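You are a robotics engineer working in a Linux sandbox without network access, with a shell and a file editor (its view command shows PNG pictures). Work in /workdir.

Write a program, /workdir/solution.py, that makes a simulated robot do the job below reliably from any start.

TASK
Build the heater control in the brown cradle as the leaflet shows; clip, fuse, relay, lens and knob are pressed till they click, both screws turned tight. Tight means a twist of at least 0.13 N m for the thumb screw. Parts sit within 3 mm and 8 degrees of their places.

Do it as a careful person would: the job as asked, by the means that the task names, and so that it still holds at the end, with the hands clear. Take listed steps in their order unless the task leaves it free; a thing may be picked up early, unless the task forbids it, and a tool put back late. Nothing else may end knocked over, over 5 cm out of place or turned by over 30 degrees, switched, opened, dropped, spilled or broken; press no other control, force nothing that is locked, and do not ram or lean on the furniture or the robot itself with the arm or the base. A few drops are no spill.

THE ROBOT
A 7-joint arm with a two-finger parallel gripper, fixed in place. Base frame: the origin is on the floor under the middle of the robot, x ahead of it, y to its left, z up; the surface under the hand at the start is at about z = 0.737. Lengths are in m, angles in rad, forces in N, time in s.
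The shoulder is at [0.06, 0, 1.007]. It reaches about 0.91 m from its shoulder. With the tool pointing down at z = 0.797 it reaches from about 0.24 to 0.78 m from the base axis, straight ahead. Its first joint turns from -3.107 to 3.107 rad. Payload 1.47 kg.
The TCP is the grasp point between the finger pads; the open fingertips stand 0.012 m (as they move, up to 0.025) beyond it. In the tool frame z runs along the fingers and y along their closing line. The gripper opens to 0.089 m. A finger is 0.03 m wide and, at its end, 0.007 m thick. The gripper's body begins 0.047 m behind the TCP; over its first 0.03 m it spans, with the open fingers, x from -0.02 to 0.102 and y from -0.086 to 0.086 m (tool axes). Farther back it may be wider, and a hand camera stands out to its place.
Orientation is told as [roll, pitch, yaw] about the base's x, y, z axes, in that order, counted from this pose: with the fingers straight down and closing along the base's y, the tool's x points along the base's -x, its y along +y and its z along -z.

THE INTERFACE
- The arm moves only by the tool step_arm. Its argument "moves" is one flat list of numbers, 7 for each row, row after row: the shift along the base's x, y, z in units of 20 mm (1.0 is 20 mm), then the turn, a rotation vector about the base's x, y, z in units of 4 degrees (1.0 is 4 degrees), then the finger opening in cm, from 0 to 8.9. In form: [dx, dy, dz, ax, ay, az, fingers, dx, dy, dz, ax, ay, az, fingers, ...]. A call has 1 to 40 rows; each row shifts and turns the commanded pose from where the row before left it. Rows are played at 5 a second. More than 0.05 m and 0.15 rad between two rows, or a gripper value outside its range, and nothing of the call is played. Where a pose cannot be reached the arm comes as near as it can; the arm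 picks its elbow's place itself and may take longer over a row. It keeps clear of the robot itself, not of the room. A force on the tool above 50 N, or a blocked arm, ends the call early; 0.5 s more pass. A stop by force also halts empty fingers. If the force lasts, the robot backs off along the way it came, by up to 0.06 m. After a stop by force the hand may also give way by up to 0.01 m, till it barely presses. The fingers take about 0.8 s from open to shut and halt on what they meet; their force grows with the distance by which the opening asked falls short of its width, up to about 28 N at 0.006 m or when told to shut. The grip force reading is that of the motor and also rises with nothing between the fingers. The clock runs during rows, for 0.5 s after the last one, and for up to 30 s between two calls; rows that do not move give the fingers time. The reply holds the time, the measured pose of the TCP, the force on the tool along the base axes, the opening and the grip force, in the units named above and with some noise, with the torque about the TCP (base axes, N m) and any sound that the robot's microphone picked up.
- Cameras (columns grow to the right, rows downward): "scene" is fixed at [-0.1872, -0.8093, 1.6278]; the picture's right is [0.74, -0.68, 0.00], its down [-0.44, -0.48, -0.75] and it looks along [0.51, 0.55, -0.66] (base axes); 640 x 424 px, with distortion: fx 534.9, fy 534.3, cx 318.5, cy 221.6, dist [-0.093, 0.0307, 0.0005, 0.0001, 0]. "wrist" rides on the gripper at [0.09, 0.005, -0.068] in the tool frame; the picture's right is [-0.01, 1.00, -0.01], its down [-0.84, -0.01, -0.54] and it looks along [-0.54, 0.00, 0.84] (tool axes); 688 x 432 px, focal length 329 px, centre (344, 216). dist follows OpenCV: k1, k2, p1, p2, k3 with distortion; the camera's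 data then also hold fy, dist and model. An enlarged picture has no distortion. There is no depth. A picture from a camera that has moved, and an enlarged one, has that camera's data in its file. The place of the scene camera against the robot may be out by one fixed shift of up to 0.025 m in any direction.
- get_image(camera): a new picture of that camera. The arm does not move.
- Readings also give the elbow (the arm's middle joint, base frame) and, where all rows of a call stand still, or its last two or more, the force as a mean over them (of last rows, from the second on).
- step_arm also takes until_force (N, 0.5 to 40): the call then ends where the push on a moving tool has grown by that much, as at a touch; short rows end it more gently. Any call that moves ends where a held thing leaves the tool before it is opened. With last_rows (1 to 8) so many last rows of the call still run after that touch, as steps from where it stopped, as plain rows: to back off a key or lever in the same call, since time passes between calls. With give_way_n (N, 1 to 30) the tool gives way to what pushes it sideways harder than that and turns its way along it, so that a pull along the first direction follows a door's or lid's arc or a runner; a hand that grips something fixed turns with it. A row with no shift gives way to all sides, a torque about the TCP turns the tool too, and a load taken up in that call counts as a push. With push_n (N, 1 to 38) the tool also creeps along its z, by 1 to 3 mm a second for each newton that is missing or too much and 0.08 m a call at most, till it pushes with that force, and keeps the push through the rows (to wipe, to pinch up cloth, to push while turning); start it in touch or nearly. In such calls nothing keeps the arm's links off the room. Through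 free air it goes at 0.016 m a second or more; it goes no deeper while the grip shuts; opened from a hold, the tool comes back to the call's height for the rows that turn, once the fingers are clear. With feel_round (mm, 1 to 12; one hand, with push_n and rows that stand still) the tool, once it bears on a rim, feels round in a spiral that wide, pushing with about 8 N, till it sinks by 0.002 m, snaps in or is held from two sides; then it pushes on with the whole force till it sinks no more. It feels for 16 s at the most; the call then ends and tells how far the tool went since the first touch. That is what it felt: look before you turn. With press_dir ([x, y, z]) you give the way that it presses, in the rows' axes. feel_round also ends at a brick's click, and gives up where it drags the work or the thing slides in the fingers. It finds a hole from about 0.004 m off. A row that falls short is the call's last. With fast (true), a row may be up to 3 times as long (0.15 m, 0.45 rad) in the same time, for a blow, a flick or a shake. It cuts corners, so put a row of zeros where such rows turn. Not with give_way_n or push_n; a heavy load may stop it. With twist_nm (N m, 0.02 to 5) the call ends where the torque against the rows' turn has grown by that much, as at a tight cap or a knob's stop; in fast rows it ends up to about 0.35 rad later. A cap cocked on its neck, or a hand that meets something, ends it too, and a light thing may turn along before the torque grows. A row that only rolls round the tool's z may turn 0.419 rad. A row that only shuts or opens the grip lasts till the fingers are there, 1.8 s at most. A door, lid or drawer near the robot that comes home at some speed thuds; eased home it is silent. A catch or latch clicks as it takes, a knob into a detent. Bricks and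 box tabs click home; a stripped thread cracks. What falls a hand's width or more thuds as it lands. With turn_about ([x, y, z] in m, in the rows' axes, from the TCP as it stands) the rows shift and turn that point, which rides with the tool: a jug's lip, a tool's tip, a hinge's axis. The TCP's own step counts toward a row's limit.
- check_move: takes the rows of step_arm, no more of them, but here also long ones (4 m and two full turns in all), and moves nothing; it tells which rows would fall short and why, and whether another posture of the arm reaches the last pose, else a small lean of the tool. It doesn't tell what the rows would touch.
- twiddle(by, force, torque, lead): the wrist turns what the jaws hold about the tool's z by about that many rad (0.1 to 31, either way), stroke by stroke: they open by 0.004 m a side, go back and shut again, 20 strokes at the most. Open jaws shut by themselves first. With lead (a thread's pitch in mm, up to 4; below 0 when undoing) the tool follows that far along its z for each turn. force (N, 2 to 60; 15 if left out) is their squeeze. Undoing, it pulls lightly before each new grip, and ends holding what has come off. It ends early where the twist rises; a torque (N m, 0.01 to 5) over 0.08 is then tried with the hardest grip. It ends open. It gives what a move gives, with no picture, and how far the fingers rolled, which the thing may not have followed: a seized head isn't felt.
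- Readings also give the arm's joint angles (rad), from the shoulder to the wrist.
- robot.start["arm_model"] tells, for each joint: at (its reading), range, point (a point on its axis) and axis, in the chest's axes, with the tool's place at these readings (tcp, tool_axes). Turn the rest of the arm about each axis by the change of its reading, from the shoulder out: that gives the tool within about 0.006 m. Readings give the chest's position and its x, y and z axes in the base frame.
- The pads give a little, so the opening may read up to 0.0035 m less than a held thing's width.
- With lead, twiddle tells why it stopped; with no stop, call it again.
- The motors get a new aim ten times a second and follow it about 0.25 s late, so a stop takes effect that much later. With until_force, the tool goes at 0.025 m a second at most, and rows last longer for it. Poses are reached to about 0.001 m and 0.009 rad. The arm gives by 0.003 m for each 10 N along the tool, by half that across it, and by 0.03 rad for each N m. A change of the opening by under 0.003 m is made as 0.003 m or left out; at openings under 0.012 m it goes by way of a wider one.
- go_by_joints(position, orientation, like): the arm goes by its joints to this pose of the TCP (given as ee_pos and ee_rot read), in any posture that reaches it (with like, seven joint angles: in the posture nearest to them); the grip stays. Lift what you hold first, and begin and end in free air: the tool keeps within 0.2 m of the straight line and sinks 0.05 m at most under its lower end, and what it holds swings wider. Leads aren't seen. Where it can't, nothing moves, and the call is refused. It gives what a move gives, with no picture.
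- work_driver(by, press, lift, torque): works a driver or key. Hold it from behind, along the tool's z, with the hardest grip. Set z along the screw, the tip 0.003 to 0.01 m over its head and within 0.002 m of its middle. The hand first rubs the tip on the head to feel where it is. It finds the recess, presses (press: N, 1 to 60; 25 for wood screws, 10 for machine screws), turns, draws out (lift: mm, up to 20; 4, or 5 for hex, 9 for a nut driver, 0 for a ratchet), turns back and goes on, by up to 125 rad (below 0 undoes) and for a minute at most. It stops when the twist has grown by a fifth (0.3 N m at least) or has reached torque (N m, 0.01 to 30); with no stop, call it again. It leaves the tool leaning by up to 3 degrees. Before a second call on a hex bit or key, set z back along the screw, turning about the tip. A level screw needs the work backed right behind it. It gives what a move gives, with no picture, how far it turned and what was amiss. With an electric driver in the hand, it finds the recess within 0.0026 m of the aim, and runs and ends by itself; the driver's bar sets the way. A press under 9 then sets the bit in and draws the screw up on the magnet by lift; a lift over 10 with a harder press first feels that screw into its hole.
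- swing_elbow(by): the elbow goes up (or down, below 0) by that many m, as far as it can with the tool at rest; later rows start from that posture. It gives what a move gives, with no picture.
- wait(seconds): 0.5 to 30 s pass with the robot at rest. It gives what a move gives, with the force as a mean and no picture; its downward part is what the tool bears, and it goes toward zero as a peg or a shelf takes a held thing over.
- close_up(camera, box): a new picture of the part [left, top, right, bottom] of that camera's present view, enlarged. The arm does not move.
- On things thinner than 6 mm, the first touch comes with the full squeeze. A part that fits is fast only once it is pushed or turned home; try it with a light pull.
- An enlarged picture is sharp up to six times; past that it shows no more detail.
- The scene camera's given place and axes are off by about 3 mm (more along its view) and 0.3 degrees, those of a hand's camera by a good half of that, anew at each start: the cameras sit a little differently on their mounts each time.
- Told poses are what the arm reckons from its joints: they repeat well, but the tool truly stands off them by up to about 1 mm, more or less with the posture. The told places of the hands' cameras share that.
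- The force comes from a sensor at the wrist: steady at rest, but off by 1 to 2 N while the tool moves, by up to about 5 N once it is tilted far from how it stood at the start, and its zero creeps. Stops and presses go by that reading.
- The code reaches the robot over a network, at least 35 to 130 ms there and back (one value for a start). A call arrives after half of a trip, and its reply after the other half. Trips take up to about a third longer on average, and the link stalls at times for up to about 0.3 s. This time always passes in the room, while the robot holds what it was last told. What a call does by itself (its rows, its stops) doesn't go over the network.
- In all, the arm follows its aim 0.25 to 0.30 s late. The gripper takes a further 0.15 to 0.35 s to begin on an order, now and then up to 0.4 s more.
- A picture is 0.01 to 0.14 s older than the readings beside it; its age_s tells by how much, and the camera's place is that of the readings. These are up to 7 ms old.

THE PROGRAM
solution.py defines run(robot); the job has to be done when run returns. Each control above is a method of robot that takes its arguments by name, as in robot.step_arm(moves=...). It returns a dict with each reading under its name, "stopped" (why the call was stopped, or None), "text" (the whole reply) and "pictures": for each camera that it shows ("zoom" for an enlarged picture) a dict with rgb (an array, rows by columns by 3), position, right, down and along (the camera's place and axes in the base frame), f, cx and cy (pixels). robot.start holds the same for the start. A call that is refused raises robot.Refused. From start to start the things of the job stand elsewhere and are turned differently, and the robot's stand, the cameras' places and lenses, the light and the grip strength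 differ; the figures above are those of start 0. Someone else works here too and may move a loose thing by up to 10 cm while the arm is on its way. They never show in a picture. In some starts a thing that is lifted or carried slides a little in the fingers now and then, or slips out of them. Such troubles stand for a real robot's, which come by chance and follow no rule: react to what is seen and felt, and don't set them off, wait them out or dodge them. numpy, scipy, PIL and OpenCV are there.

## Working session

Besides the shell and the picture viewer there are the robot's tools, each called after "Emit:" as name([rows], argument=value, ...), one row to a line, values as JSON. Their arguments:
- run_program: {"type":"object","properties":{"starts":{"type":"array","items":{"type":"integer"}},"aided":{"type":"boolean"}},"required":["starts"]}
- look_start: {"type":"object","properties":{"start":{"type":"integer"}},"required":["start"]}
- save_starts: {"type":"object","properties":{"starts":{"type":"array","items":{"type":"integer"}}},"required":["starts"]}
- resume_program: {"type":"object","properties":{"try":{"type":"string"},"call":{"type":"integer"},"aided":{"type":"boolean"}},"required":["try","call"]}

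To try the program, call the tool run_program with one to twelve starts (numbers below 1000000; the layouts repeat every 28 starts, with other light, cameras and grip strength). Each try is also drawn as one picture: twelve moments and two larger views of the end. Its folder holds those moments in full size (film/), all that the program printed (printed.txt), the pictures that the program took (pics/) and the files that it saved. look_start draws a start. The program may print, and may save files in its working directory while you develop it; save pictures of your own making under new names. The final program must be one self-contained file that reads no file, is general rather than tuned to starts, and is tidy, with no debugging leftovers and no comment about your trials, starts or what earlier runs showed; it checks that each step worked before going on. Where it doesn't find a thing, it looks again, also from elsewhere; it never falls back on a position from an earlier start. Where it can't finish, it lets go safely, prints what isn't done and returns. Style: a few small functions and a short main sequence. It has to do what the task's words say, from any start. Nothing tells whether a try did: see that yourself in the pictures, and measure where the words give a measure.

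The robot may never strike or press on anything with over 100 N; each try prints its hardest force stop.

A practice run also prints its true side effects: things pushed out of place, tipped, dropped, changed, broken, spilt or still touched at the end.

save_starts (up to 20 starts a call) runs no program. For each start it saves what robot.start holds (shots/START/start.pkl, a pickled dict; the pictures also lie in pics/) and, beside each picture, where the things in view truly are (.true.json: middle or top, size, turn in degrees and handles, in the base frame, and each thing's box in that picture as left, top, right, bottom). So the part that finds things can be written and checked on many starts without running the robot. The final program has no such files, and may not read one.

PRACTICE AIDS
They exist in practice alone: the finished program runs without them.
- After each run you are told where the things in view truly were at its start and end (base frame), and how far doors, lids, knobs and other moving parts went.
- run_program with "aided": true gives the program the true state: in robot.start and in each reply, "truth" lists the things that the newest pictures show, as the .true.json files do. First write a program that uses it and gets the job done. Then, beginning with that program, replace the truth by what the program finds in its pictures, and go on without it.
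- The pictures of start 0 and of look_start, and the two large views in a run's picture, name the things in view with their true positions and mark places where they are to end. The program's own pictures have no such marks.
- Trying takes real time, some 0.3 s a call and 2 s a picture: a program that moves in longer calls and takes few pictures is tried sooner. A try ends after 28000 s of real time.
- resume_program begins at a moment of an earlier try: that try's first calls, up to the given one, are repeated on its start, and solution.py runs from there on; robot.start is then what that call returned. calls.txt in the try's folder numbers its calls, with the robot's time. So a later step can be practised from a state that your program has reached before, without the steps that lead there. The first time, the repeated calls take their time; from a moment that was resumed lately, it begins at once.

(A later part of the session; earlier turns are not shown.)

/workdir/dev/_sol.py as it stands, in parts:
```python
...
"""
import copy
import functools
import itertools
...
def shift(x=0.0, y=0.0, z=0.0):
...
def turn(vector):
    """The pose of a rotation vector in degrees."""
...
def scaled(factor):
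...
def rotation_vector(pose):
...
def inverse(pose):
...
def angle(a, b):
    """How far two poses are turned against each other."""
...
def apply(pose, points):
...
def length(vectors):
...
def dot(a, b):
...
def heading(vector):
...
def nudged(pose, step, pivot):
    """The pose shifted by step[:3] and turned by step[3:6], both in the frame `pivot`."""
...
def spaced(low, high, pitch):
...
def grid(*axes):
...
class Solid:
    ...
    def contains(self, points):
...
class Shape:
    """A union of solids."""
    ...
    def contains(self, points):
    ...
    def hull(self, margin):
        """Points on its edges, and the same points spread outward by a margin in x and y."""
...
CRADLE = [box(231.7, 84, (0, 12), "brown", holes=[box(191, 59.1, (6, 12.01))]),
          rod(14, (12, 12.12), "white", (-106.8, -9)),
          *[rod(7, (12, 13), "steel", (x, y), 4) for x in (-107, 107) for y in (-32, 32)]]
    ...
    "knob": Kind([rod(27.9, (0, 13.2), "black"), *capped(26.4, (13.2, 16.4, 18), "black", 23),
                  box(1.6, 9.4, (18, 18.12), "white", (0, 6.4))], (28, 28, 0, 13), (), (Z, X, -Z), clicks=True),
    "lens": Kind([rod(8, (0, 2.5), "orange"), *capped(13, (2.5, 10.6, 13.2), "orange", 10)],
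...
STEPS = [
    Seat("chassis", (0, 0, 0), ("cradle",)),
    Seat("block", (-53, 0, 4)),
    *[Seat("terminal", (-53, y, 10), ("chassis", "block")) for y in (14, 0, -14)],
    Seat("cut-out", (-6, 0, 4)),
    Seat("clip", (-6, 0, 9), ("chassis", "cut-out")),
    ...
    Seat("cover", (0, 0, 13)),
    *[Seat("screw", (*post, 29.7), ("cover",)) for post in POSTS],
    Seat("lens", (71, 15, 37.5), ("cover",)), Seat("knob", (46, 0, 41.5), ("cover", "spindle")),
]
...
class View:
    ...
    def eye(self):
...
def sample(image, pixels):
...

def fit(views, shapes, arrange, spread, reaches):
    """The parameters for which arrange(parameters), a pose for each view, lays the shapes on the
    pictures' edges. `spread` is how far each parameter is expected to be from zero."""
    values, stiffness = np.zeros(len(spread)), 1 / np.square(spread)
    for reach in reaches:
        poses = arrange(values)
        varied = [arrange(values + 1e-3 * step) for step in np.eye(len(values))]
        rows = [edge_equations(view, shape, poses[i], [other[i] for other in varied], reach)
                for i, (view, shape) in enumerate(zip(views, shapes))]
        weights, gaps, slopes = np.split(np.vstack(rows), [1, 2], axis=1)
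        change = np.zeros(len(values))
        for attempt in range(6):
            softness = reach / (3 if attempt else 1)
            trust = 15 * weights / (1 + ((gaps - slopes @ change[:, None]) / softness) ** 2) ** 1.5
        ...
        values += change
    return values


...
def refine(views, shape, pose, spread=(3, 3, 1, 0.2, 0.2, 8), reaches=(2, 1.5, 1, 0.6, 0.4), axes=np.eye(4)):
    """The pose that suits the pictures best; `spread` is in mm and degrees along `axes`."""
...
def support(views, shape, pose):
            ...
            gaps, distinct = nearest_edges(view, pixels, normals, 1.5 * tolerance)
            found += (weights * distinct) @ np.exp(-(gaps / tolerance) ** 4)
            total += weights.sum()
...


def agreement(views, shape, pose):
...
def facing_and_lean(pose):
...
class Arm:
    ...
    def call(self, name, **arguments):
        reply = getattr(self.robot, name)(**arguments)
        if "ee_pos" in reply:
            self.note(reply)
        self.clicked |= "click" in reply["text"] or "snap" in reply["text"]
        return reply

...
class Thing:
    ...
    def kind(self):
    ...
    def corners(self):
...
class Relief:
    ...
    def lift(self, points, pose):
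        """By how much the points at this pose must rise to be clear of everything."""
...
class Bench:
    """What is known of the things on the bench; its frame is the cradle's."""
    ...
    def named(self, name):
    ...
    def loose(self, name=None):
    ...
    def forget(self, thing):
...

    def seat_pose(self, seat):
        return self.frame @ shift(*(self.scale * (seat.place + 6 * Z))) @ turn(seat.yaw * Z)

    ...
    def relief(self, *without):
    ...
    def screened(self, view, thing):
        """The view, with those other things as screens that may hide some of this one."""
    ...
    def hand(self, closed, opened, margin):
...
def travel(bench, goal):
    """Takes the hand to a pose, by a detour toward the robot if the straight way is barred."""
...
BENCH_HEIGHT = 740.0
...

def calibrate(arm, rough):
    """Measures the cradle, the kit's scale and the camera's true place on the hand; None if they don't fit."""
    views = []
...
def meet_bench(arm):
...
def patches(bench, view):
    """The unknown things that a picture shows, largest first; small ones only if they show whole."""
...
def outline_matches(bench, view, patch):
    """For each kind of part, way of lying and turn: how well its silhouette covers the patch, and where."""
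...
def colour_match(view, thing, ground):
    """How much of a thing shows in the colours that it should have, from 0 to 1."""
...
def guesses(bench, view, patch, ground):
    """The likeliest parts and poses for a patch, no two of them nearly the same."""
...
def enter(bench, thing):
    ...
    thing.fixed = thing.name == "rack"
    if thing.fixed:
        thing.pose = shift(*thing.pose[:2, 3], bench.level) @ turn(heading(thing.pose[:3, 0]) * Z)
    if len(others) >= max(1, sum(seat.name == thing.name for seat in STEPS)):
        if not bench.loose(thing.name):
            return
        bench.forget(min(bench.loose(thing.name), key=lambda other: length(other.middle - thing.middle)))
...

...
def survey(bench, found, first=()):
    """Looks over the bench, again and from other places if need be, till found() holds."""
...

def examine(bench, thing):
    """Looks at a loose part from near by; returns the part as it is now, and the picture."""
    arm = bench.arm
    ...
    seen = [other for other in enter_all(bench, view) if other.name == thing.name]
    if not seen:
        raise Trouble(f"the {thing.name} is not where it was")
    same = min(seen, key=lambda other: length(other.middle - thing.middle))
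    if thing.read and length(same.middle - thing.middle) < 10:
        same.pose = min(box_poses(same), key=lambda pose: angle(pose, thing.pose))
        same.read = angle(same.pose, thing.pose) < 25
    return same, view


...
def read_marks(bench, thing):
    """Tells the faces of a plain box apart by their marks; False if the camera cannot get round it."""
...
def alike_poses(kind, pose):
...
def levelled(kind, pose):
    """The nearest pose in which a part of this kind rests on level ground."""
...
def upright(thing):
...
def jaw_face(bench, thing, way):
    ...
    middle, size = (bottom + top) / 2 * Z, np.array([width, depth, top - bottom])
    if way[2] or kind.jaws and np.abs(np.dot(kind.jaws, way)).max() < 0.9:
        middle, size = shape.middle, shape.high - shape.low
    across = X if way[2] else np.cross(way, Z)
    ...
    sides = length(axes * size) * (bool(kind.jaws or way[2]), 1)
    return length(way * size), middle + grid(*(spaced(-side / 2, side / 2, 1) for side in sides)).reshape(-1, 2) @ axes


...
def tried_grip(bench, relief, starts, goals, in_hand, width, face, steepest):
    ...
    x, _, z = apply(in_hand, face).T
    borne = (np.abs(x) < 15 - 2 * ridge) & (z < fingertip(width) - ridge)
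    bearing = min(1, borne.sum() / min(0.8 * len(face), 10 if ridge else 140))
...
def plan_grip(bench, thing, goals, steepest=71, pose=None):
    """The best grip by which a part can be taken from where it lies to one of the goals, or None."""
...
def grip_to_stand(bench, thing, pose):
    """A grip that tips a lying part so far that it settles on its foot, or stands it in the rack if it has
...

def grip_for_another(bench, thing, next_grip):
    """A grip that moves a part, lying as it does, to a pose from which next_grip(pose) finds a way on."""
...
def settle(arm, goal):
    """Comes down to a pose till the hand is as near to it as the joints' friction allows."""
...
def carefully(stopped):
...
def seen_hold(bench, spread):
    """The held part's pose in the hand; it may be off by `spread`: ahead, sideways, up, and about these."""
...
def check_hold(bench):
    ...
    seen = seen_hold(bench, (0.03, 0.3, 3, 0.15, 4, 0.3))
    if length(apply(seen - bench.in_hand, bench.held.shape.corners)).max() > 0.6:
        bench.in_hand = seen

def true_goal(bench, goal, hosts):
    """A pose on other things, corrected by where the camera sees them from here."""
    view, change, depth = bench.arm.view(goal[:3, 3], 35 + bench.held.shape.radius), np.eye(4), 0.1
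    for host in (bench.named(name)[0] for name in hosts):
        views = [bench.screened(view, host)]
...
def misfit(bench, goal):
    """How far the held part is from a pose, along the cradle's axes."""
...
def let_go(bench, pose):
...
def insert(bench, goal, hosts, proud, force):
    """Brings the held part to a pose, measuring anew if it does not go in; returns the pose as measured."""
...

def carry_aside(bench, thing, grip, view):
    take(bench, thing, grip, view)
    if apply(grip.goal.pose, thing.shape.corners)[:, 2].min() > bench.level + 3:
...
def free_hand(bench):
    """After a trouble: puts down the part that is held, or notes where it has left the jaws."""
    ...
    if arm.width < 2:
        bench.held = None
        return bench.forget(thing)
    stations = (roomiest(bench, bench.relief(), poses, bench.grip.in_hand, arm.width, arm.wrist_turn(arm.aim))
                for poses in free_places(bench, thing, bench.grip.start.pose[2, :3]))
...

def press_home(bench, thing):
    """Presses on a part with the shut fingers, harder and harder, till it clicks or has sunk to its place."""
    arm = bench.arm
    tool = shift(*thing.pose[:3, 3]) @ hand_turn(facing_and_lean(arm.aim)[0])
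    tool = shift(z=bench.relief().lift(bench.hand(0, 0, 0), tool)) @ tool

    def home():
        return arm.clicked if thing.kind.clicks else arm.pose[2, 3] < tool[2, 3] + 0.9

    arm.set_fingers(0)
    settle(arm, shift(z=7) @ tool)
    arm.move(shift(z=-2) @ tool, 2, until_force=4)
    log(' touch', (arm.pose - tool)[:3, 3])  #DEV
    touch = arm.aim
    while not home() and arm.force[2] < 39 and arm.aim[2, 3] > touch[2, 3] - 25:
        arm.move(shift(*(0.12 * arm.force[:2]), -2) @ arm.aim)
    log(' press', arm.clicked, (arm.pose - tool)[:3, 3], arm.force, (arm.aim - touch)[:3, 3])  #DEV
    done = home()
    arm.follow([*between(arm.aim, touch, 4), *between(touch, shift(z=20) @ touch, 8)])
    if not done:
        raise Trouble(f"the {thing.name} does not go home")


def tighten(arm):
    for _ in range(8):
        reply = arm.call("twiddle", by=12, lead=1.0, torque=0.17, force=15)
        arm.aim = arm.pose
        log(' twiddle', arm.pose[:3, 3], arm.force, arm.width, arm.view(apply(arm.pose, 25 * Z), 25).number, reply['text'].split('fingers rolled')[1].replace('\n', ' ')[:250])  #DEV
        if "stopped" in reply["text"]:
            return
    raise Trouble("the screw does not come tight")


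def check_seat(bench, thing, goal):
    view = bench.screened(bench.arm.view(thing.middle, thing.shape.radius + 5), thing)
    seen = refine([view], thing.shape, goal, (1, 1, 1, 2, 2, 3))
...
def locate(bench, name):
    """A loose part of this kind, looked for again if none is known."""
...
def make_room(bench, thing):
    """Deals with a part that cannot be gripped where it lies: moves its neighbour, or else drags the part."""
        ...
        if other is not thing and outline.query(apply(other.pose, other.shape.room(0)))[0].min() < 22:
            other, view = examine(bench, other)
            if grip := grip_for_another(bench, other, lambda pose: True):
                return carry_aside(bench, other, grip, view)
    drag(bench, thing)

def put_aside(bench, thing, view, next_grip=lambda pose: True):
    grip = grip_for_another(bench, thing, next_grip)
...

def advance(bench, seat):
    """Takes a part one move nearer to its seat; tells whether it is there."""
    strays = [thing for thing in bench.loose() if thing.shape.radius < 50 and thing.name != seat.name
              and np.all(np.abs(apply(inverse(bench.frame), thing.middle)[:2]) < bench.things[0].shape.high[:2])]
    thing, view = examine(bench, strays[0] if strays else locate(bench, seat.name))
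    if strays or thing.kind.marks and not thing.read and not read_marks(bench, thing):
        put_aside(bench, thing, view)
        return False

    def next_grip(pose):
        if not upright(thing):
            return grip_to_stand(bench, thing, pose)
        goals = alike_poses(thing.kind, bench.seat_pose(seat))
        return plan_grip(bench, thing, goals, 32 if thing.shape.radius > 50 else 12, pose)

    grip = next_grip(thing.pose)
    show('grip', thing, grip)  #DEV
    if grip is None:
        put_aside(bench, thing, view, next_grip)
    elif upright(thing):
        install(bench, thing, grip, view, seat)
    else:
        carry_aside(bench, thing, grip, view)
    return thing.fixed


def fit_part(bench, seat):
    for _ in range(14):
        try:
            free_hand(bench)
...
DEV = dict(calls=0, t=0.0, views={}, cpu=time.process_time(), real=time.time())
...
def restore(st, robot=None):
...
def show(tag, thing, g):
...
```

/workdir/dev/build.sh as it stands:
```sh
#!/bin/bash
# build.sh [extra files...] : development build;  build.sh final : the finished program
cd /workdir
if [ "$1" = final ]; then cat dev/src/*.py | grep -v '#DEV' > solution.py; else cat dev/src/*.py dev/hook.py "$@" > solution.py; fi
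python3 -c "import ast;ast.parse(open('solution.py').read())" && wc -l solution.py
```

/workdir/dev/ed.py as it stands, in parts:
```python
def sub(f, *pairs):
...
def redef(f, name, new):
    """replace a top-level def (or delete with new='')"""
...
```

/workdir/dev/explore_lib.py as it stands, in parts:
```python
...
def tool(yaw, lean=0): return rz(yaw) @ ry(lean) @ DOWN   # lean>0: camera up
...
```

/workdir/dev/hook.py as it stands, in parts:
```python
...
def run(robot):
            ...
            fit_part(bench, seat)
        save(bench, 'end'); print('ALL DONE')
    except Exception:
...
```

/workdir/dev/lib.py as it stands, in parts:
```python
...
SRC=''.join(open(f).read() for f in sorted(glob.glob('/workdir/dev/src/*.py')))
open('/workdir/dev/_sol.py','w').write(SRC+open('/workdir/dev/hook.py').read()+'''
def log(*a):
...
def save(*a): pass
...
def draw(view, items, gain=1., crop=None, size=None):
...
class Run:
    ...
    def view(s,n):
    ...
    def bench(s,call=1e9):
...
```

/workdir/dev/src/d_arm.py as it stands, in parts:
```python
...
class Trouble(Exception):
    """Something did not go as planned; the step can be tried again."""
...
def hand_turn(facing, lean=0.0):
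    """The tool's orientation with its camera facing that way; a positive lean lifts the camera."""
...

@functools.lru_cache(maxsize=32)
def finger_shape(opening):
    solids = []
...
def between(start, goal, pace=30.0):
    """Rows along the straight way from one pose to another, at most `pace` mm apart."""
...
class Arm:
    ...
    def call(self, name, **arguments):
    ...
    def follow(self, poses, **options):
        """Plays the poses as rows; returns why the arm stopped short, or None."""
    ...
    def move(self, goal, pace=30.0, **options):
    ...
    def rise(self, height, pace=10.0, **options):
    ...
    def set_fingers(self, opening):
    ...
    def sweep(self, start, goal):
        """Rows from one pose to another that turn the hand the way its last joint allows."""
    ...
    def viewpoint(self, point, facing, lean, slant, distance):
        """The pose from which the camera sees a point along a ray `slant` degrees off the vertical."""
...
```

```bash
cd /workdir/dev; cat > t3.py <<'E'
from lib import *
import re
for run in sys.argv[1:]:
    r=Run(run); L=open(r.dir+'/log.txt').read()
    holds=[(m[1],int(m[2])) for m in re.finditer(r' hold (\S+) (\d+)',L)]; shuts=[int(m[1]) for m in re.finditer(r'\[(\d+) [^\]]*\]  shut',L)]
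    for st in r.states:
        if not st['tag'].startswith('in '): continue
        b=restore(st); t=b.held; s=max(x for x in shuts if x<st['call']); ns=[n for _,n in holds if s<n<st['call']]
        out=[]; ih=b.in_hand
        for n,sp in [(ns[0],(1,.5,.02,.15,.2,.3))]+[(n,(.03,.3,3,.15,4,.3)) for n in ns[:2]]:
            v=r.view(n); ax=turn(facing_and_lean(v.tool)[0]*Z)
            p=refine([v],t.shape,v.tool@ih,sp,(2.5,2,1.5,1,.6,.4,.3),ax); q=inverse(v.tool)@p
            if sp[0]==1: ih=q; continue
            out.append(f'{agreement([v],t.shape,p):.2f} {apply(q-ih,t.shape.middle)[1:].round(1)} {rotation_vector(q@inverse(ih))[1]:.1f}')
            if len(out)==1: qa=q
        print(re.sub(' +',' ',f'{t.name[:7]} '+' | '.join(out)+f' d {length(apply(q-qa,t.shape.corners)).max():.1f}'),end=' ;; ')
    print()
E
python3 t3.py 028_start2 > o1 & python3 t3.py 028_start10 > o2; wait; cat o1 o2
```

```text
chassis 0.88 [-0. 0.1] 0.0 | 0.87 [ 0. -0.1] 0.0 d 0.2 ;; block 0.87 [ 0. -0.] -0.5 | 0.87 [ 0.2 -0.4] -0.5 d 0.4 ;; termina 0.82 [-0. 0.] 0.5 | 0.82 [-0. 0.6] 0.5 d 0.5 ;; termina 0.87 [ 0. -0.] 0.1 | 0.72 [-0.3 -0. ] -0.1 d 0.3 ;; termina 0.81 [-0. 0.] 0.4 | 0.82 [-0.1 0.3] 0.4 d 0.3 ;; cut-out 0.85 [ 0. -0.1] -0.8 | 0.79 [-0.1 0. ] -0.8 d 0.2 ;; clip 0.89 [-0. 0.3] 1.6 | 0.87 [-0.2 0.5] -0.4 d 0.5 ;; capacit 0.89 [-0. -0.1] -0.5 | 0.85 [-0. 0.4] 0.6 d 0.7 ;; relay 0.93 [-0.2 -0. ] 0.5 | 0.90 [0.3 0.6] 1.0 d 1.0 ;; fuse 0.90 [-0. -0.] 1.1 | 0.94 [0.1 0.6] 1.4 d 0.7 ;; grommet 0.85 [-0. -0.] 1.5 | 0.85 [-0.1 0.3] 1.5 d 0.3 ;; grommet 0.84 [-0. 0.] -0.5 | 0.82 [0.2 0.5] 0.8 d 0.8 ;; plunger 0.62 [ 0. -0.2] -0.6 | 0.59 [-0.1 0.4] 0.7 d 0.9 ;; spindle 0.60 [ 0. -0.1] 0.3 | 0.62 [0.2 0.8] 0.6 d 0.9 ;; lamp 0.69 [-0. 0.] 0.2 | 0.68 [-0.2 -0.1] 1.8 d 0.5 ;; cover 0.94 [-0.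 -0.1] -0.0 | 0.92 [ 0.3 -0.4] -0.5 d 1.2 ;; screw 0.64 [ 0. -0.] -0.1 | 0.79 [-0.1 0.1] -0.3 d 0.2 ;; screw 0.65 [0.1 0. ] 0.3 | 0.58 [-0.1 -0.3] 0.4 d 0.4 ;; lens 0.74 [ 0. -0.] -0.0 | 0.76 [0.2 0.2] 0.1 d 0.3 ;; knob 0.70 [-0. -0.1] -0.2 | 0.71 [ 0.2 -0.2] -0.9 d 0.4 ;; 
chassis 0.87 [-0. 0.1] -0.0 | 0.87 [0.1 0.4] -0.1 d 0.4 ;; block 0.90 [-0. 0.] -0.0 | 0.87 [ 0.4 -0.4] 0.2 d 0.6 ;; termina 0.67 [0. 0.] 0.2 | 0.69 [0.1 0.1] -0.1 d 0.2 ;; termina 0.89 [-0. 0.] 0.3 | 0.81 [-0.1 -0.1] -0.0 d 0.2 ;; termina 0.87 [-0. 0.] 0.4 | 0.80 [ 0. -0.1] -0.1 d 0.2 ;; cut-out 0.61 [ 0. -0.2] 1.9 | 0.62 [ 0. -0.3] -0.2 d 0.4 ;; clip 0.74 [ 0. -0.] -0.8 | 0.86 [0.4 0.2] 1.4 d 0.7 ;; capacit 0.70 [-0. -0.6] -3.7 | 0.68 [-0.7 1.1] -0.3 d 2.4 ;; relay 0.89 [0. 0.] 0.3 | 0.85 [0.3 0.1] 0.7 d 0.3 ;; fuse 0.88 [0. 0.] 0.1 | 0.91 [ 0.1 -0.1] 0.2 d 0.1 ;; grommet 0.91 [-0. -0.] 1.8 | 0.91 [ 0.4 -0.1] -1.3 d 0.8 ;; grommet 0.88 [ 0. -0.] -1.2 | 0.91 [-0.1 0.6] 0.4 d 0.9 ;; plunger 0.57 [ 0. -0.1] -0.4 | 0.50 [-0.9 0.5] 0.6 d 1.2 ;; 
```

```bash
cd /workdir/dev; ./lg 028_start2 | grep -E "host (cover|spindle|rack)" | cut -c1-90; cat > e1.py <<'E'
from ed import *
import re
p='/workdir/dev/src/d_arm.py'; s=open(p).read()
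a=s.index('@functools.lru_cache(maxsize=32)\ndef finger_shape'); b=s.index('@functools.lru_cache(maxsize=32)\ndef finger_screen'); open(p,'w').write(s[:a]+s[b:])
redef('f_setup','calibrate','''
def cradle_views(arm, rough):
    """Steep and slanting pictures of both ends of the cradle, from three sides each."""
    for end, twists in ((-70, (60, 180, 300)), (70, (300, 180, 60))):
        point = apply(rough, (end, 0, 12))
        for facing in heading(point - arm.shoulder) + np.array(twists):
            for goal in (arm.viewpoint(point, facing, 20, 8, 200), shift(*(point + 90 * Z)) @ hand_turn(facing)):
                above = shift(z=max(0, arm.aim[2, 3] - goal[2, 3])) @ goal
                arm.follow([*arm.sweep(arm.aim, above), *between(above, goal), goal])
                yield arm.view(point, 60)


def calibrate(arm, rough):
    """Measures the cradle, the kit's scale and the camera's true place on the hand; None if they don't fit."""
    views, shape = list(cradle_views(arm, rough)), Shape(CRADLE)

    def cradle(values):
        return nudged(rough, values, shift(*rough[:3, 3])) @ scaled(1 + values[6] / 100)

    def correction(values):
        return shift(*values[7:10]) @ turn(values[10:])

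    def arrange(values):
        return [view.pose @ inverse(view.pose @ correction(values)) @ cradle(values) for view in views]

    values = fit(views, shape, arrange, (10, 10, 10, 0.1, 0.1, 5, 4, 2, 2, 3, 0.1, 0.1, 0.1),
                 (10, 8, 6, 4, 3, 2, 1.5, 1, 0.6, 0.4, 0.3))
    quality = [agreement([view], shape, pose) for view, pose in zip(views, arrange(values))]
    log('cal', values, np.array(quality))  #DEV
    if np.median(quality) < 0.55:
        return None
    arm.correction = correction(values)
    arm.lens.pose = arm.lens.pose @ arm.correction
    pose = cradle(values)
    return Bench(arm, shift(*pose[:3, 3]) @ turn(heading(pose[:3, 0]) * Z), length(pose[:3, 0]))
''')
sub('c_vision','def fit(views, shapes, arrange','def fit(views, shape, arrange','lays the shapes on the','lays the shape on the',
 '''                for i, (view, shape) in enumerate(zip(views, shapes))]''','''                for i, view in enumerate(views)]''')
sub('b_kit','(*post, 29.7)','(*post, 29.2)','(46, 0, 41.5)','(46, 0, 43.2)','(28, 28, 0, 13)','(26.4, 26.4, 0, 16)')
sub('h_grip','''    if way[2] or kind.jaws and np.abs(np.dot(kind.jaws, way)).max() < 0.9:
        middle''','''    whole = way[2] or kind.jaws and np.abs(np.dot(kind.jaws, way)).max() < 0.9
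    if whole:
        middle''','''    return length(way * size), middle + grid(*(spaced(-side / 2, side / 2, 1) for side in sides)).reshape(-1, 2) @ axes
''','''    face = middle + grid(*(spaced(-side / 2, side / 2, 1) for side in sides)).reshape(-1, 2) @ axes
    end = way * (size / 2 - 0.5)
    return length(way * size), face[shape.contains(face + end) & shape.contains(face - end)] if whole else face
''','15 - 2 * ridge','15 - 4 * ridge')
sub('g_search','''    """Looks at a loose part from near by; returns the part as it is now, and the picture."""''','''    """Looks at a loose part from near by; returns the part as it is now."""''',
'''    if not seen:
        raise Trouble(f"the {thing.name} is not where it was")
''','''    if not seen:
        if not still_there(bench, view, thing):
            raise Trouble(f"the {thing.name} is not where it was")
        bench.things.append(thing)
        return thing
''','    return same, view\n','    return same\n','''def examine(bench, thing):''','''def still_there(bench, view, thing):
    """Whether a part shows at or near its pose, which is then brought up to date."""
    view = bench.screened(view, thing)
    thing.pose = refine([view], thing.shape, thing.pose, (2, 2, 0.3, 1, 1, 4), (3, 2, 1.5, 1, 0.6, 0.4))
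    ground = np.median(view.tone.mean(2))
    log(' there', thing.name, view.number, agreement([view], thing.shape, thing.pose), colour_match(view, thing, ground))  #DEV
    return agreement([view], thing.shape, thing.pose) + 0.2 * colour_match(view, thing, ground) > 0.55


def examine(bench, thing):''')
redef('i_handle','take','''
def take(bench, thing, grip):
    """Looks at a part once more from over it, and picks it up."""
    arm, shape, tool = bench.arm, thing.shape, grip.start.pose @ inverse(grip.in_hand)
    thing.pose = thing.pose @ inverse(levelled(thing.kind, thing.pose)) @ grip.start.pose
    above = shift(z=bench.relief().lift(bench.hand(0, grip.start.opening, 3), tool) + 4)
    arm.opening = grip.start.opening
    travel(bench, shift(z=12) @ above @ tool)
    views = [bench.screened(arm.view(thing.middle, shape.radius + 5), thing)]
    tilt = 0.1 if bench.height(thing) < 3 else 2
    thing.pose = refine(views, shape, thing.pose, (2, 2, 0.02, tilt, tilt, 4), (3, 2, 1.5, 1, 0.6, 0.4))
    log(' take', thing.name, views[0].number, agreement(views, shape, thing.pose), 'foot', bench.height(thing), thing.pose[2, :3], apply(thing.pose - grip.start.pose, shape.middle))  #DEV
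    if agreement(views, shape, thing.pose) < 0.35:
        raise Trouble(f"the {thing.name} has moved")
    tool = levelled(thing.kind, thing.pose) @ inverse(grip.in_hand)
    if grip.start.opening < grip.width + 6:
        settle(arm, above @ tool)
    else:
        arm.move(above @ tool, 8)
    arm.move(inverse(above) @ arm.aim, 4, until_force=4)
    if arm.pose[2, 3] > tool[2, 3] + 2:
        raise Trouble(f"the fingers met something by the {thing.name}")
    arm.set_fingers(0)
    log(' shut', arm.width, grip.width, (inverse(arm.pose) @ tool)[:3, 3], arm.force)  #DEV
    if abs(arm.width + 1 - grip.width) > 3:
        arm.set_fingers(grip.start.opening)
        raise Trouble(f"the jaws missed the {thing.name}")
    bench.held, bench.grip = thing, grip
    bench.in_hand = shift(*(inverse(arm.pose) @ tool)[:3, 3] * (1, 0, 1)) @ grip.in_hand
    bench.in_hand = seen_hold(bench, (1, 0.5, 0.02, 0.15, 0.3, 0.3 if thing.kind.jaws else 6))
    carefully(arm.rise(above[2, 3] + 6, 6))
''')
sub('i_handle','''    if length(apply(seen - bench.in_hand, bench.held.shape.corners)).max() > 0.6:
''','''    gaps = length(apply(seen - bench.in_hand, bench.held.shape.corners))
    if gaps.mean() > 0.9 or angle(seen, bench.in_hand) > 3:
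''','def carry_aside(bench, thing, grip, view):\n    take(bench, thing, grip, view)','def carry_aside(bench, thing, grip):\n    take(bench, thing, grip)',
'''        bench.held = None
        return bench.forget(thing)
''','''        thing.pose = shift(z=bench.relief().lift(thing.shape.hull(-2), thing.pose)) @ thing.pose
        bench.held, thing.read = None, False
        return
''', '''np.eye(4), 0.1
''','''np.eye(4), 0.03
''')
redef('i_handle','press_home','''
def press_home(bench, thing):
    """Presses on a part with the shut fingers, harder and harder, till it clicks or has sunk to its place."""
    arm = bench.arm
    tool = shift(*thing.pose[:3, 3]) @ hand_turn(facing_and_lean(arm.aim)[0])
    tool = shift(z=bench.relief().lift(bench.hand(0, 0, 0), tool)) @ tool

    def home(proud):
        return arm.clicked if thing.kind.clicks else arm.pose[2, 3] < tool[2, 3] + proud

    arm.set_fingers(0)
    travel(bench, shift(z=14) @ tool)
    settle(arm, shift(z=7) @ tool)
    arm.move(shift(z=-2) @ tool, 2, until_force=4)
    log(' touch', (arm.pose - tool)[:3, 3])  #DEV
    touch, started = arm.aim, arm.pose[2, 3] < tool[2, 3] + 5
    while started and not home(0.4) and arm.force[2] < 39 and arm.aim[2, 3] > touch[2, 3] - 30:
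        arm.move(shift(*(0.12 * arm.force[:2]), -2) @ arm.aim)
    log(' press', arm.clicked, (arm.pose - tool)[:3, 3], arm.force, (arm.aim - touch)[:3, 3])  #DEV
    done = home(1.5)
    arm.follow([*between(arm.aim, touch, 4), *between(touch, shift(z=20) @ touch, 8)])
    return done
''')
redef('i_handle','tighten','''
def tighten(arm):
    """Turns the held screw till the twist has risen to well over what counts as tight."""
    for _ in range(6):
        reply = arm.call("twiddle", by=12, lead=1.0, torque=0.17, force=15)
        arm.aim = arm.pose
        log(' twiddle', arm.pose[:3, 3], arm.force, arm.width, reply['text'].split('fingers rolled')[1].replace('\\n', ' ')[:250])  #DEV
        if "rose to the torque" in reply["text"]:
            return True
    return False
''')
redef('i_handle','check_seat','''
def sits(thing, goal, proud=3):
    """Whether a part is within the leaflet's tolerance of a pose, or at most `proud` over it."""
    gap = apply(thing.pose - goal, thing.shape.middle)
    turned = min(angle(thing.pose, pose) for pose in alike_poses(thing.kind, goal))
    log(' seat', thing.name, gap, turned)  #DEV
    return length(gap[:2]) < 3 and gap[2] < proud and turned < (14 if thing.kind.alike > 4 else 7)


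def secure(bench, thing, goal, proud=True):
    """Presses a part that is in its seat home if it needs that, and checks that it sits there."""
    thing.pose = goal
    if proud and not any(press_home(bench, thing) for _ in range(2)):
        raise Trouble(f"the {thing.name} does not go home")
    seen = still_there(bench, bench.arm.view(thing.middle, thing.shape.radius + 8), thing) and sits(thing, goal)
    if not (seen or thing.kind.clicks):
        raise Trouble(f"the {thing.name} does not sit in its place")
''')
redef('i_handle','install','''
def install(bench, thing, grip, seat):
    arm, screw = bench.arm, thing.name == "screw"
    take(bench, thing, grip)
    arm.clicked = False
    goal = insert(bench, grip.goal.pose, seat.hosts, 6.3 if screw else 3.2, 10)
    DEV['goal'] = goal; save(bench, f'in {thing.name}')  #DEV
    done = tighten(arm) if screw else arm.clicked if thing.kind.clicks else misfit(bench, goal)[2] < 1
    let_go(bench, goal)
    if not screw:
        secure(bench, thing, goal, not done)
    elif not done:
        raise Trouble("the screw does not come tight")
''')
sub('e_bench','''    def seat_pose(self, seat):''','''    def height(self, thing):
        return thing.corners[:, 2].min() - self.level

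    def seat_pose(self, seat):''')
sub('g_search','''    if thing.fixed:
        thing.pose = shift(*thing.pose[:2, 3], bench.level) @ turn(heading(thing.pose[:3, 0]) * Z)
''','''    if thing.fixed:
        thing.pose = shift(*thing.pose[:2, 3], bench.level) @ turn(heading(thing.pose[:3, 0]) * Z)
    elif bench.height(thing) < 3:
        thing.pose = shift(z=-bench.height(thing)) @ thing.pose
''')
sub('j_main','''            other, view = examine(bench, other)''','''            other = examine(bench, other)''','return carry_aside(bench, other, grip, view)','return carry_aside(bench, other, grip)')
redef('j_main','put_aside','''
def move_on(bench, thing, grip):
    show('aside', thing, grip)  #DEV
    if grip:
        carry_aside(bench, thing, grip)
    else:
        make_room(bench, thing)


def stand_up(bench, thing):
    """Stands a part on its foot, or first lays it where a sound grip can do that."""
    def sound(pose):
        grip = grip_to_stand(bench, thing, pose)
        return grip if grip and grip.merit > 0.1 else None

    move_on(bench, thing, sound(thing.pose) or grip_for_another(bench, thing, sound) or grip_to_stand(bench, thing, thing.pose))
''')
redef('j_main','advance','''
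def advance(bench, seat):
    """Takes a part one move nearer to its seat; tells whether it is there."""
    strays = [thing for thing in bench.loose() if thing.shape.radius < 50 and thing.name != seat.name
              and np.all(np.abs(apply(inverse(bench.frame), thing.middle)[:2]) < bench.things[0].shape.high[:2])]
    thing, goal = examine(bench, strays[0] if strays else locate(bench, seat.name)), bench.seat_pose(seat)

    def grip_to_fit(pose):
        return plan_grip(bench, thing, alike_poses(thing.kind, goal), 32 if thing.shape.radius > 50 else 12, pose)

    if strays or thing.kind.marks and not thing.read and not read_marks(bench, thing):
        move_on(bench, thing, grip_for_another(bench, thing))
    elif not upright(thing):
        stand_up(bench, thing)
    elif thing.name != "screw" and sits(thing, goal, 4):
        secure(bench, thing, goal)
        thing.pose, thing.fixed = goal, True
    elif grip := grip_to_fit(thing.pose):
        show('grip', thing, grip)  #DEV
        install(bench, thing, grip, seat)
        thing.pose, thing.fixed = goal, True
    else:
        move_on(bench, thing, grip_for_another(bench, thing, grip_to_fit))
    return thing.fixed
''')
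sub('j_main','grip_for_another(bench, other, lambda pose: True)','grip_for_another(bench, other)','''    for _ in range(14):
''','''    bench.arm.clicked = False
    for _ in range(14):
''')
sub('h_grip','def grip_for_another(bench, thing, next_grip):','def grip_for_another(bench, thing, next_grip=lambda pose: True):')
sub('i_handle',"    log(' seat', thing.name, gap, turned)  #DEV","    if length(gap) < 20: log(' seat', thing.name, gap, turned)  #DEV")
E
python3 e1.py; cat test_plan.py; python3 test_plan.py | cut -c1-150 | sed -E 's/ +/ /g'
cat > t3.py <<'E'
from lib import *
r=Run('028_start10'); v=r.view(493); b=r.bench(493); t=b.loose('spindle')[0]; b.forget(t)
p=patches(b,v)[0]; g=np.median(v.tone[p.plain][::7].mean(1)); print(p.area,p.radius,p.places)
for c,x in sorted(outline_matches(b,v,p),key=lambda m:-m[0])[:3]: print(c,x.name,colour_match(v,x,g))
print([x.name for x in guesses(b,v,p,g)]); DEV['verbose']=1; print(still_there(b,v,t))
E
python3 t3.py
```

```text
573 host rack 573 .46 [.5 -.63 -.03] [. .01 -.61]
593 host cover 593 .87 [-1.71 1.36 .19] [-. .08 .33]
630 host rack 630 .77 [-.61 -.87 .02] [-. .06 .12]
646 host cover 646 .87 [-.22 1.12 .08] [.03 -.04 .4]
672 host cover 672 .94 [-.34 -1.07 .19] [.04 -.12 .04]
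701 host cover 701 .76 [-.51 -.45 .06] [.06 -.06 -.16]
701 host spindle 701 .56 [-.19 .12 .06] [.06 -.06 -.16]
import sys; sys.path.insert(0,'/workdir/dev')
from lib import *
DEV['verbose']=1
r=Run('014_start12'); b=r.bench()
b.things.append(Thing('rack',b.shapes['rack'],b.frame@shift(270,-80),True))
b.arm.aim=shift(450,200,900)@hand_turn(120)
for seat in STEPS:
    sh=b.shapes[seat.name]; k=KINDS[seat.name]
    t=Thing(seat.name,sh,b.frame@shift(-230,-90)@turn(33*Z)@sh.lying(tipped(k.ups[0],Z))); b.things.append(t); t0=time.time()
    if not upright(t):
        g=grip_to_stand(b,t,t.pose)
        if not g: g=grip_for_another(b,t,lambda p:grip_to_stand(b,t,p)); show('   aside',t,g); t.pose=g.goal.pose; g=grip_to_stand(b,t,t.pose)
        show('   stand',t,g); t.pose=g.goal.pose
    g=plan_grip(b,t,alike_poses(k,b.seat_pose(seat)),12); show(f'{time.time()-t0:.1f}',t,g); t.pose=b.seat_pose(seat); t.fixed=True
0.2 chassis merit 0.91 w 54.4 mid [-0. -0. 11.7] | f/l [-196. 0.] lift 0.7 gap 8 tw 76 | f/l [-229. 0.] lift 5.6 gap 8 tw 84
0.4 block merit 0.19 w 39.4 mid [-6. 0. 27.6] | f/l [-196. 0.] lift 0.7 gap 8 tw 75 | f/l [-229. 0.] lift 8.4 gap 8 tw 88
0.3 terminal merit 0.46 w 7.5 mid [-6. 0. 23.1] | f/l [-196. 0.] lift 0.0 gap 8 tw 75 | f/l [-229. 0.] lift 5.6 gap 8 tw 88
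0.3 terminal merit 0.38 w 7.5 mid [ 9. 0. 23.1] | f/l [-196. 0.] lift 0.0 gap 8 tw 77 | f/l [-139. 0.] lift 5.6 gap 8 tw -1
0.3 terminal merit 0.37 w 7.5 mid [ 9. 0. 23.1] | f/l [-196. 0.] lift 0.0 gap 8 tw 77 | f/l [-139. 0.] lift 5.6 gap 8 tw -1
0.1 cut-out merit 0.87 w 8.4 mid [-0.1 -0. 24.2] | f/l [-106. -5.] lift 0.0 gap 8 tw -12 | f/l [-139. -5.] lift 4.3 gap 8 tw -5
 aside clip merit 0.83 w 12.5 mid [-0. 0. 20.8] | f/l [-106. 0.] lift 3.7 gap 8 tw -14 | f/l [-60. -0.] lift 0.0 gap 8 tw -59
 stand clip merit 0.31 w 12.5 mid [-10.1 0. 23.6] | f/l [-240. -5.] lift 5.3 gap 8 tw 111 | f/l [-210. 66.] lift 1.0 gap 8 tw 141
3.3 clip merit 0.90 w 12.5 mid [-0. 0. 19.4] | f/l [-210. 0.] lift 0.0 gap 8 tw 93 | f/l [-139. 0.] lift 0.8 gap 8 tw -6
0.0 capacitor merit 0.86 w 7.5 mid [-3. 0. 25.9] | f/l [-196. 0.] lift 0.0 gap 8 tw 76 | f/l [-229. 0.] lift 5.6 gap 8 tw 82
 stand relay merit 0.64 w 22.5 mid [-3.7 -0. 23.5] | f/l [-16. -15.] lift 2.4 gap 8 tw -77 | f/l [-30. 56.] lift 0.2 gap 8 tw -142
1.1 relay merit 0.39 w 16.9 mid [ 0. -0. 33.6] | f/l [-120. 0.] lift 0.0 gap 8 tw -5 | f/l [-139. -0.] lift 10.7 gap 8 tw -8
 stand fuse merit 0.00 w 30.0 mid [-6.5 0. 25.7] | f/l [-16. -10.] lift 8.5 gap 8 tw -85 | f/l [ 0. 67.] lift 0.6 gap 8 tw -144
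1.1 fuse merit 0.61 w 9.4 mid [ 0.4 -0. 29.6] | f/l [-90. -5.] lift 0.0 gap 8 tw -26 | f/l [-139. -5.] lift 8.3 gap 3 tw -3
0.4 grommet merit 0.05 w 15.0 mid [-3.8 -0. 25.6] | f/l [-196. 0.] lift 0.0 gap 8 tw 76 | f/l [-49. 0.] lift 5.6 gap 3 tw -87
0.2 grommet merit 0.71 w 19.7 mid [-6. -0. 23.5] | f/l [-106. 0.] lift 0.0 gap 8 tw -14 | f/l [-139. 0.] lift 2.4 gap 8 tw -14
0.2 plunger merit 0.85 w 7.8 mid [ 6. 0. 27.8] | f/l [-216. 0.] lift 0.0 gap 8 tw 97 | f/l [-229. 0.] lift 0.0 gap 8 tw 91
0.0 spindle merit 0.95 w 5.6 mid [ 0. 0. 33.6] | f/l [-216. 0.] lift 0.0 gap 8 tw 96 | f/l [-249. 0.] lift 0.0 gap 8 tw 99
0.6 lamp merit 0.74 w 6.8 mid [ 6. 0. 23.6] | f/l [-216. 0.] lift 0.0 gap 8 tw 97 | f/l [-269. 0.] lift 0.0 gap 5 tw 118
0.0 cover merit 0.93 w 54.4 mid [-0. 0. 21.2] | f/l [-196. 0.] lift 0.0 gap 8 tw 76 | f/l [-229. 0.] lift 0.0 gap 8 tw 84
 stand screw merit -0.00 w 16.9 mid [-7.7 -0. 26.8] | f/l [-16. -20.] lift 5.9 gap 8 tw -68 | f/l [-89. 70.] lift 0.6 gap 8 tw -135
0.8 screw merit 0.99 w 16.9 mid [ 0. 0. 28.3] | f/l [-269. 0.] lift 0.0 gap 8 tw 95 | f/l [-229. 0.] lift 0.0 gap 8 tw 90
 stand screw merit -0.00 w 16.9 mid [-7.7 -0. 26.8] | f/l [-16. -20.] lift 5.9 gap 8 tw -68 | f/l [-89. 70.] lift 0.6 gap 8 tw -135
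0.8 screw merit 0.99 w 16.9 mid [ 0. 0. 28.3] | f/l [-269. 0.] lift 0.0 gap 8 tw 95 | f/l [-249. 0.] lift 0.0 gap 8 tw 97
0.4 lens merit 0.80 w 12.2 mid [-3. 0. 22.5] | f/l [-216. 0.] lift 0.0 gap 8 tw 96 | f/l [-169. 0.] lift 0.7 gap 8 tw 17
0.1 knob merit 0.89 w 24.7 mid [ 3. -0. 18.1] | f/l [-196. 0.] lift 0.0 gap 8 tw 76 | f/l [-229. 0.] lift 0.0 gap 8 tw 80
643.7951763252737 17.04083756403054 [array([412.76, 412.26, 734.64])]
0.4273917084053315 spindle 0.9985990993105106
0.42496490399314507 spindle 0.9990247545868834
0.39082693506927385 block 0.9922479215442626
['spindle', 'block', 'block', 'block', 'block', 'cut-out', 'cut-out', 'cut-out', 'cut-out', 'screw', 'screw', 'screw', 'screw', 'screw', 'cut-out', 'cut-out', 'cut-out', 'cut-out', 'clip', 'clip', 'clip', 'clip', 'clip', 'clip', 'clip', 'clip', 'clip', 'clip', 'clip', 'clip', 'clip', 'clip', 'clip', 'clip', 'cut-out', 'cut-out', 'cut-out', 'cut-out']Traceback (most recent call last):
  File "/workdir/dev/t3.py", line 5, in <module>
    print([x.name for x in guesses(b,v,p,g)]); DEV['verbose']=1; print(still_there(b,v,t))
                                                                       ~~~~~~~~~~~^^^^^^^
  File "/workdir/dev/_sol.py", line 1210, in still_there
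    thing.pose = refine([view], thing.shape, thing.pose, (2, 2, 0.3, 1, 1, 4), (3, 2, 1.5, 1, 0.6, 0.4))
                 ~~~~~~^^^^^^^^^^^^^^^^^^^^^^^^^^^^^^^^^^^^^^^^^^^^^^^^^^^^^^^^^^^^^^^^^^^^^^^^^^^^^^^^^
  File "/workdir/dev/_sol.py", line 483, in refine
    step = fit(views, [shape] * len(views), lambda s: [nudged(pose, s, pivot)] * len(views), spread, reaches)
  File "/workdir/dev/_sol.py", line 456, in fit
    rows = [edge_equations(view, shape, poses[i], [other[i] for other in varied], reach)
            ~~~~~~~~~~~~~~^^^^^^^^^^^^^^^^^^^^^^^^^^^^^^^^^^^^^^^^^^^^^^^^^^^^^^^^^^^^^^
  File "/workdir/dev/_sol.py", line 471, in edge_equations
    points, pixels, normals, weights = view.contour(shape, pose)
                                       ~~~~~~~~~~~~^^^^^^^^^^^^^
  File "/workdir/dev/_sol.py", line 396, in contour
    points, tangents, weights = shape.contour(apply(inverse(pose), self.eye))
                                ^^^^^^^^^^^^^
AttributeError: 'list' object has no attribute 'contour'
```

```bash
cd /workdir/dev; python3 - <<'E'
from ed import *
sub('c_vision','fit(views, [shape] * len(views), lambda','fit(views, shape, lambda')
sub('j_main','grip.merit > 0.1 ','grip.merit > -0.15 ')
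E
cat >> t3.py <<'E'
x=guesses(b,v,p,g)[0]; print(x.pose[2]); x.pose=refine([v], x.shape, x.pose, (3, 3, 0.3, 0.2, 0.2, 10), (2.2,1.5, 1, 0.6)); print(agreement([v],x.shape,x.pose))
r2=Run('028_start2'); v2=r2.view(573); b2=r2.bench(573); k=b2.named('rack')[0]
cv2.imwrite('../pics/m.png',np.hstack([draw(v,[(t.shape,t.pose)],crop=1.4,size=432),draw(v2,[(k.shape,k.pose)],gain=1.5)]))
E
python3 t3.py | tail -4
```

```text
 there spindle 493 0.35 1.0
False
[  0.     0.     1.   734.64]
0.3425307338300918
```

View /workdir/pics/m.png

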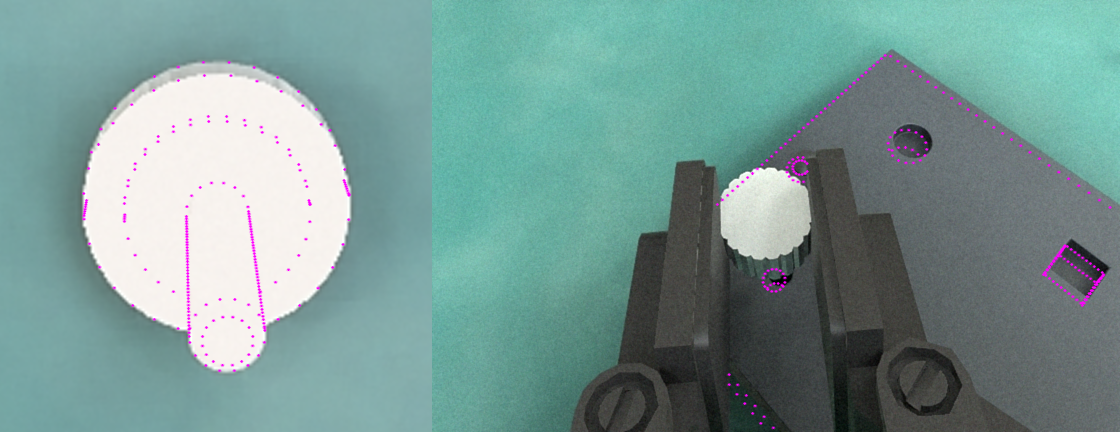

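```bash
cd /workdir/dev; python3 - <<'E'
from ed import *
sub('c_vision','''            found += (weights * distinct)''','''            sides = sample(view.rgb, pixels + [-3 * normals, 3 * normals]) if False else None
            found += (weights * distinct)''')
sub('c_vision','''            sides = sample(view.rgb, pixels + [-3 * normals, 3 * normals]) if False else None
''','''            glaring = sample(view.rgb, [pixels - 3 * normals, pixels + 3 * normals]).mean(2).min(0) > 228
            weights = weights * np.where(glaring, 0.25, 1)
''')
sub('d_arm','''        reply = getattr(self.robot, name)(**arguments)
''','''        try:
            reply = getattr(self.robot, name)(**arguments)
        except self.robot.Refused as refusal:
            raise Trouble(f"{name} was refused: {refusal}") from refusal
''')
redef('j_main','run','''
def withdraw(arm, bench):
    """Puts down what is still held and takes the hand well clear."""
    if bench:
        with contextlib.suppress(Trouble):
            free_hand(bench)
    inward = heading(arm.shoulder - arm.aim[:3, 3])
    place = arm.shoulder - 450 * apply(turn(inward * Z), X)
    arm.rise(80, 20)
    arm.follow(arm.sweep(arm.aim, shift(*place[:2], BENCH_HEIGHT + 330) @ hand_turn(facing_and_lean(arm.aim)[0])))


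def run(robot):
    arm, bench, fitted = Arm(robot), None, 0
    try:
        bench = meet_bench(arm)
        survey(bench, lambda: len(bench.things) == len(STEPS) + 3)
        for seat in STEPS:
            fit_part(bench, seat)
            fitted += 1
    except Trouble as trouble:
        print(f"Stopped, as {trouble}. Not fitted: {', '.join(seat.name for seat in STEPS[fitted:])}.")
    withdraw(arm, bench)
''')
sub('a_geometry','import copy\n','import contextlib\nimport copy\n')
sub('/workdir/dev/hook.py',"save(bench, 'end'); print('ALL DONE')","save(bench, 'end'); print('ALL DONE'); withdraw(bench.arm, bench)")
E
python3 t3.py | tail -4; echo "PATIENCE=6" > x.py; ./build.sh dev/x.py
cat > sm <<'E'
#!/usr/bin/env python3
"""sm RUN... : one line per run: per part grips/pecks/final depth/press force, troubles"""
import sys,re,glob
for pat in sys.argv[1:]:
  for d in sorted(glob.glob('/workdir/runs/'+pat),key=lambda d:int(d.split('start')[1])):
    out=[]; cur=''; peck=0; last=''
    for l in open(d+'/log.txt'):
        m=re.match(r'\[(\d+) t(\d+) c(\d+) r(\d+)\] *(.*)',l)
        if not m:
            if 'Error' in l or 'Trouble:' in l: out.append('!!'+l.strip()[-90:])
            continue
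        n,t=m[1],m[5]; tail=f't{m[2]} c{m[3]} r{m[4]}'; num=[float(x) for x in re.findall(r'-?\d+\.?\d*',t)]
        if t.startswith('FOUND') and '20 of' not in t: out.append(t[:14])
        if t.startswith('SAVE before'): out.append('|'+t[12:16]); peck=0
        if t.startswith('put'): out.append('p')
        if t.startswith('dragged'): out.append('D')
        if t.startswith('take'): peck=0
        if t.startswith('down'): peck+=1; last=num[3]
        if t.startswith(('SAVE in','SAVE during')) and peck: out.append((f'x{peck}' if peck>1 else '')+(f'({last:.1f})' if t.startswith('SAVE in') else 'r')); peck=0
        if t.startswith('press'): out.append(f'P{num[5]:.0f}({num[2]:.1f})')
        if t.startswith('seat') and (max(map(abs,num[:3]))>1.5 or 'knob' in t): out.append(f'seat{[round(x,1) for x in num]}')
        if t.startswith('TROUBLE'): out.append(f'<{n} {t[12:48]}>')
    print(d.split('/')[-1],tail,' '.join(out).replace(' |','|'))
E
chmod +x sm
```

```text
 there spindle 493 0.61 1.0
True
[  0.     0.     1.   734.64]
0.6076860404127823
1892 solution.py
```

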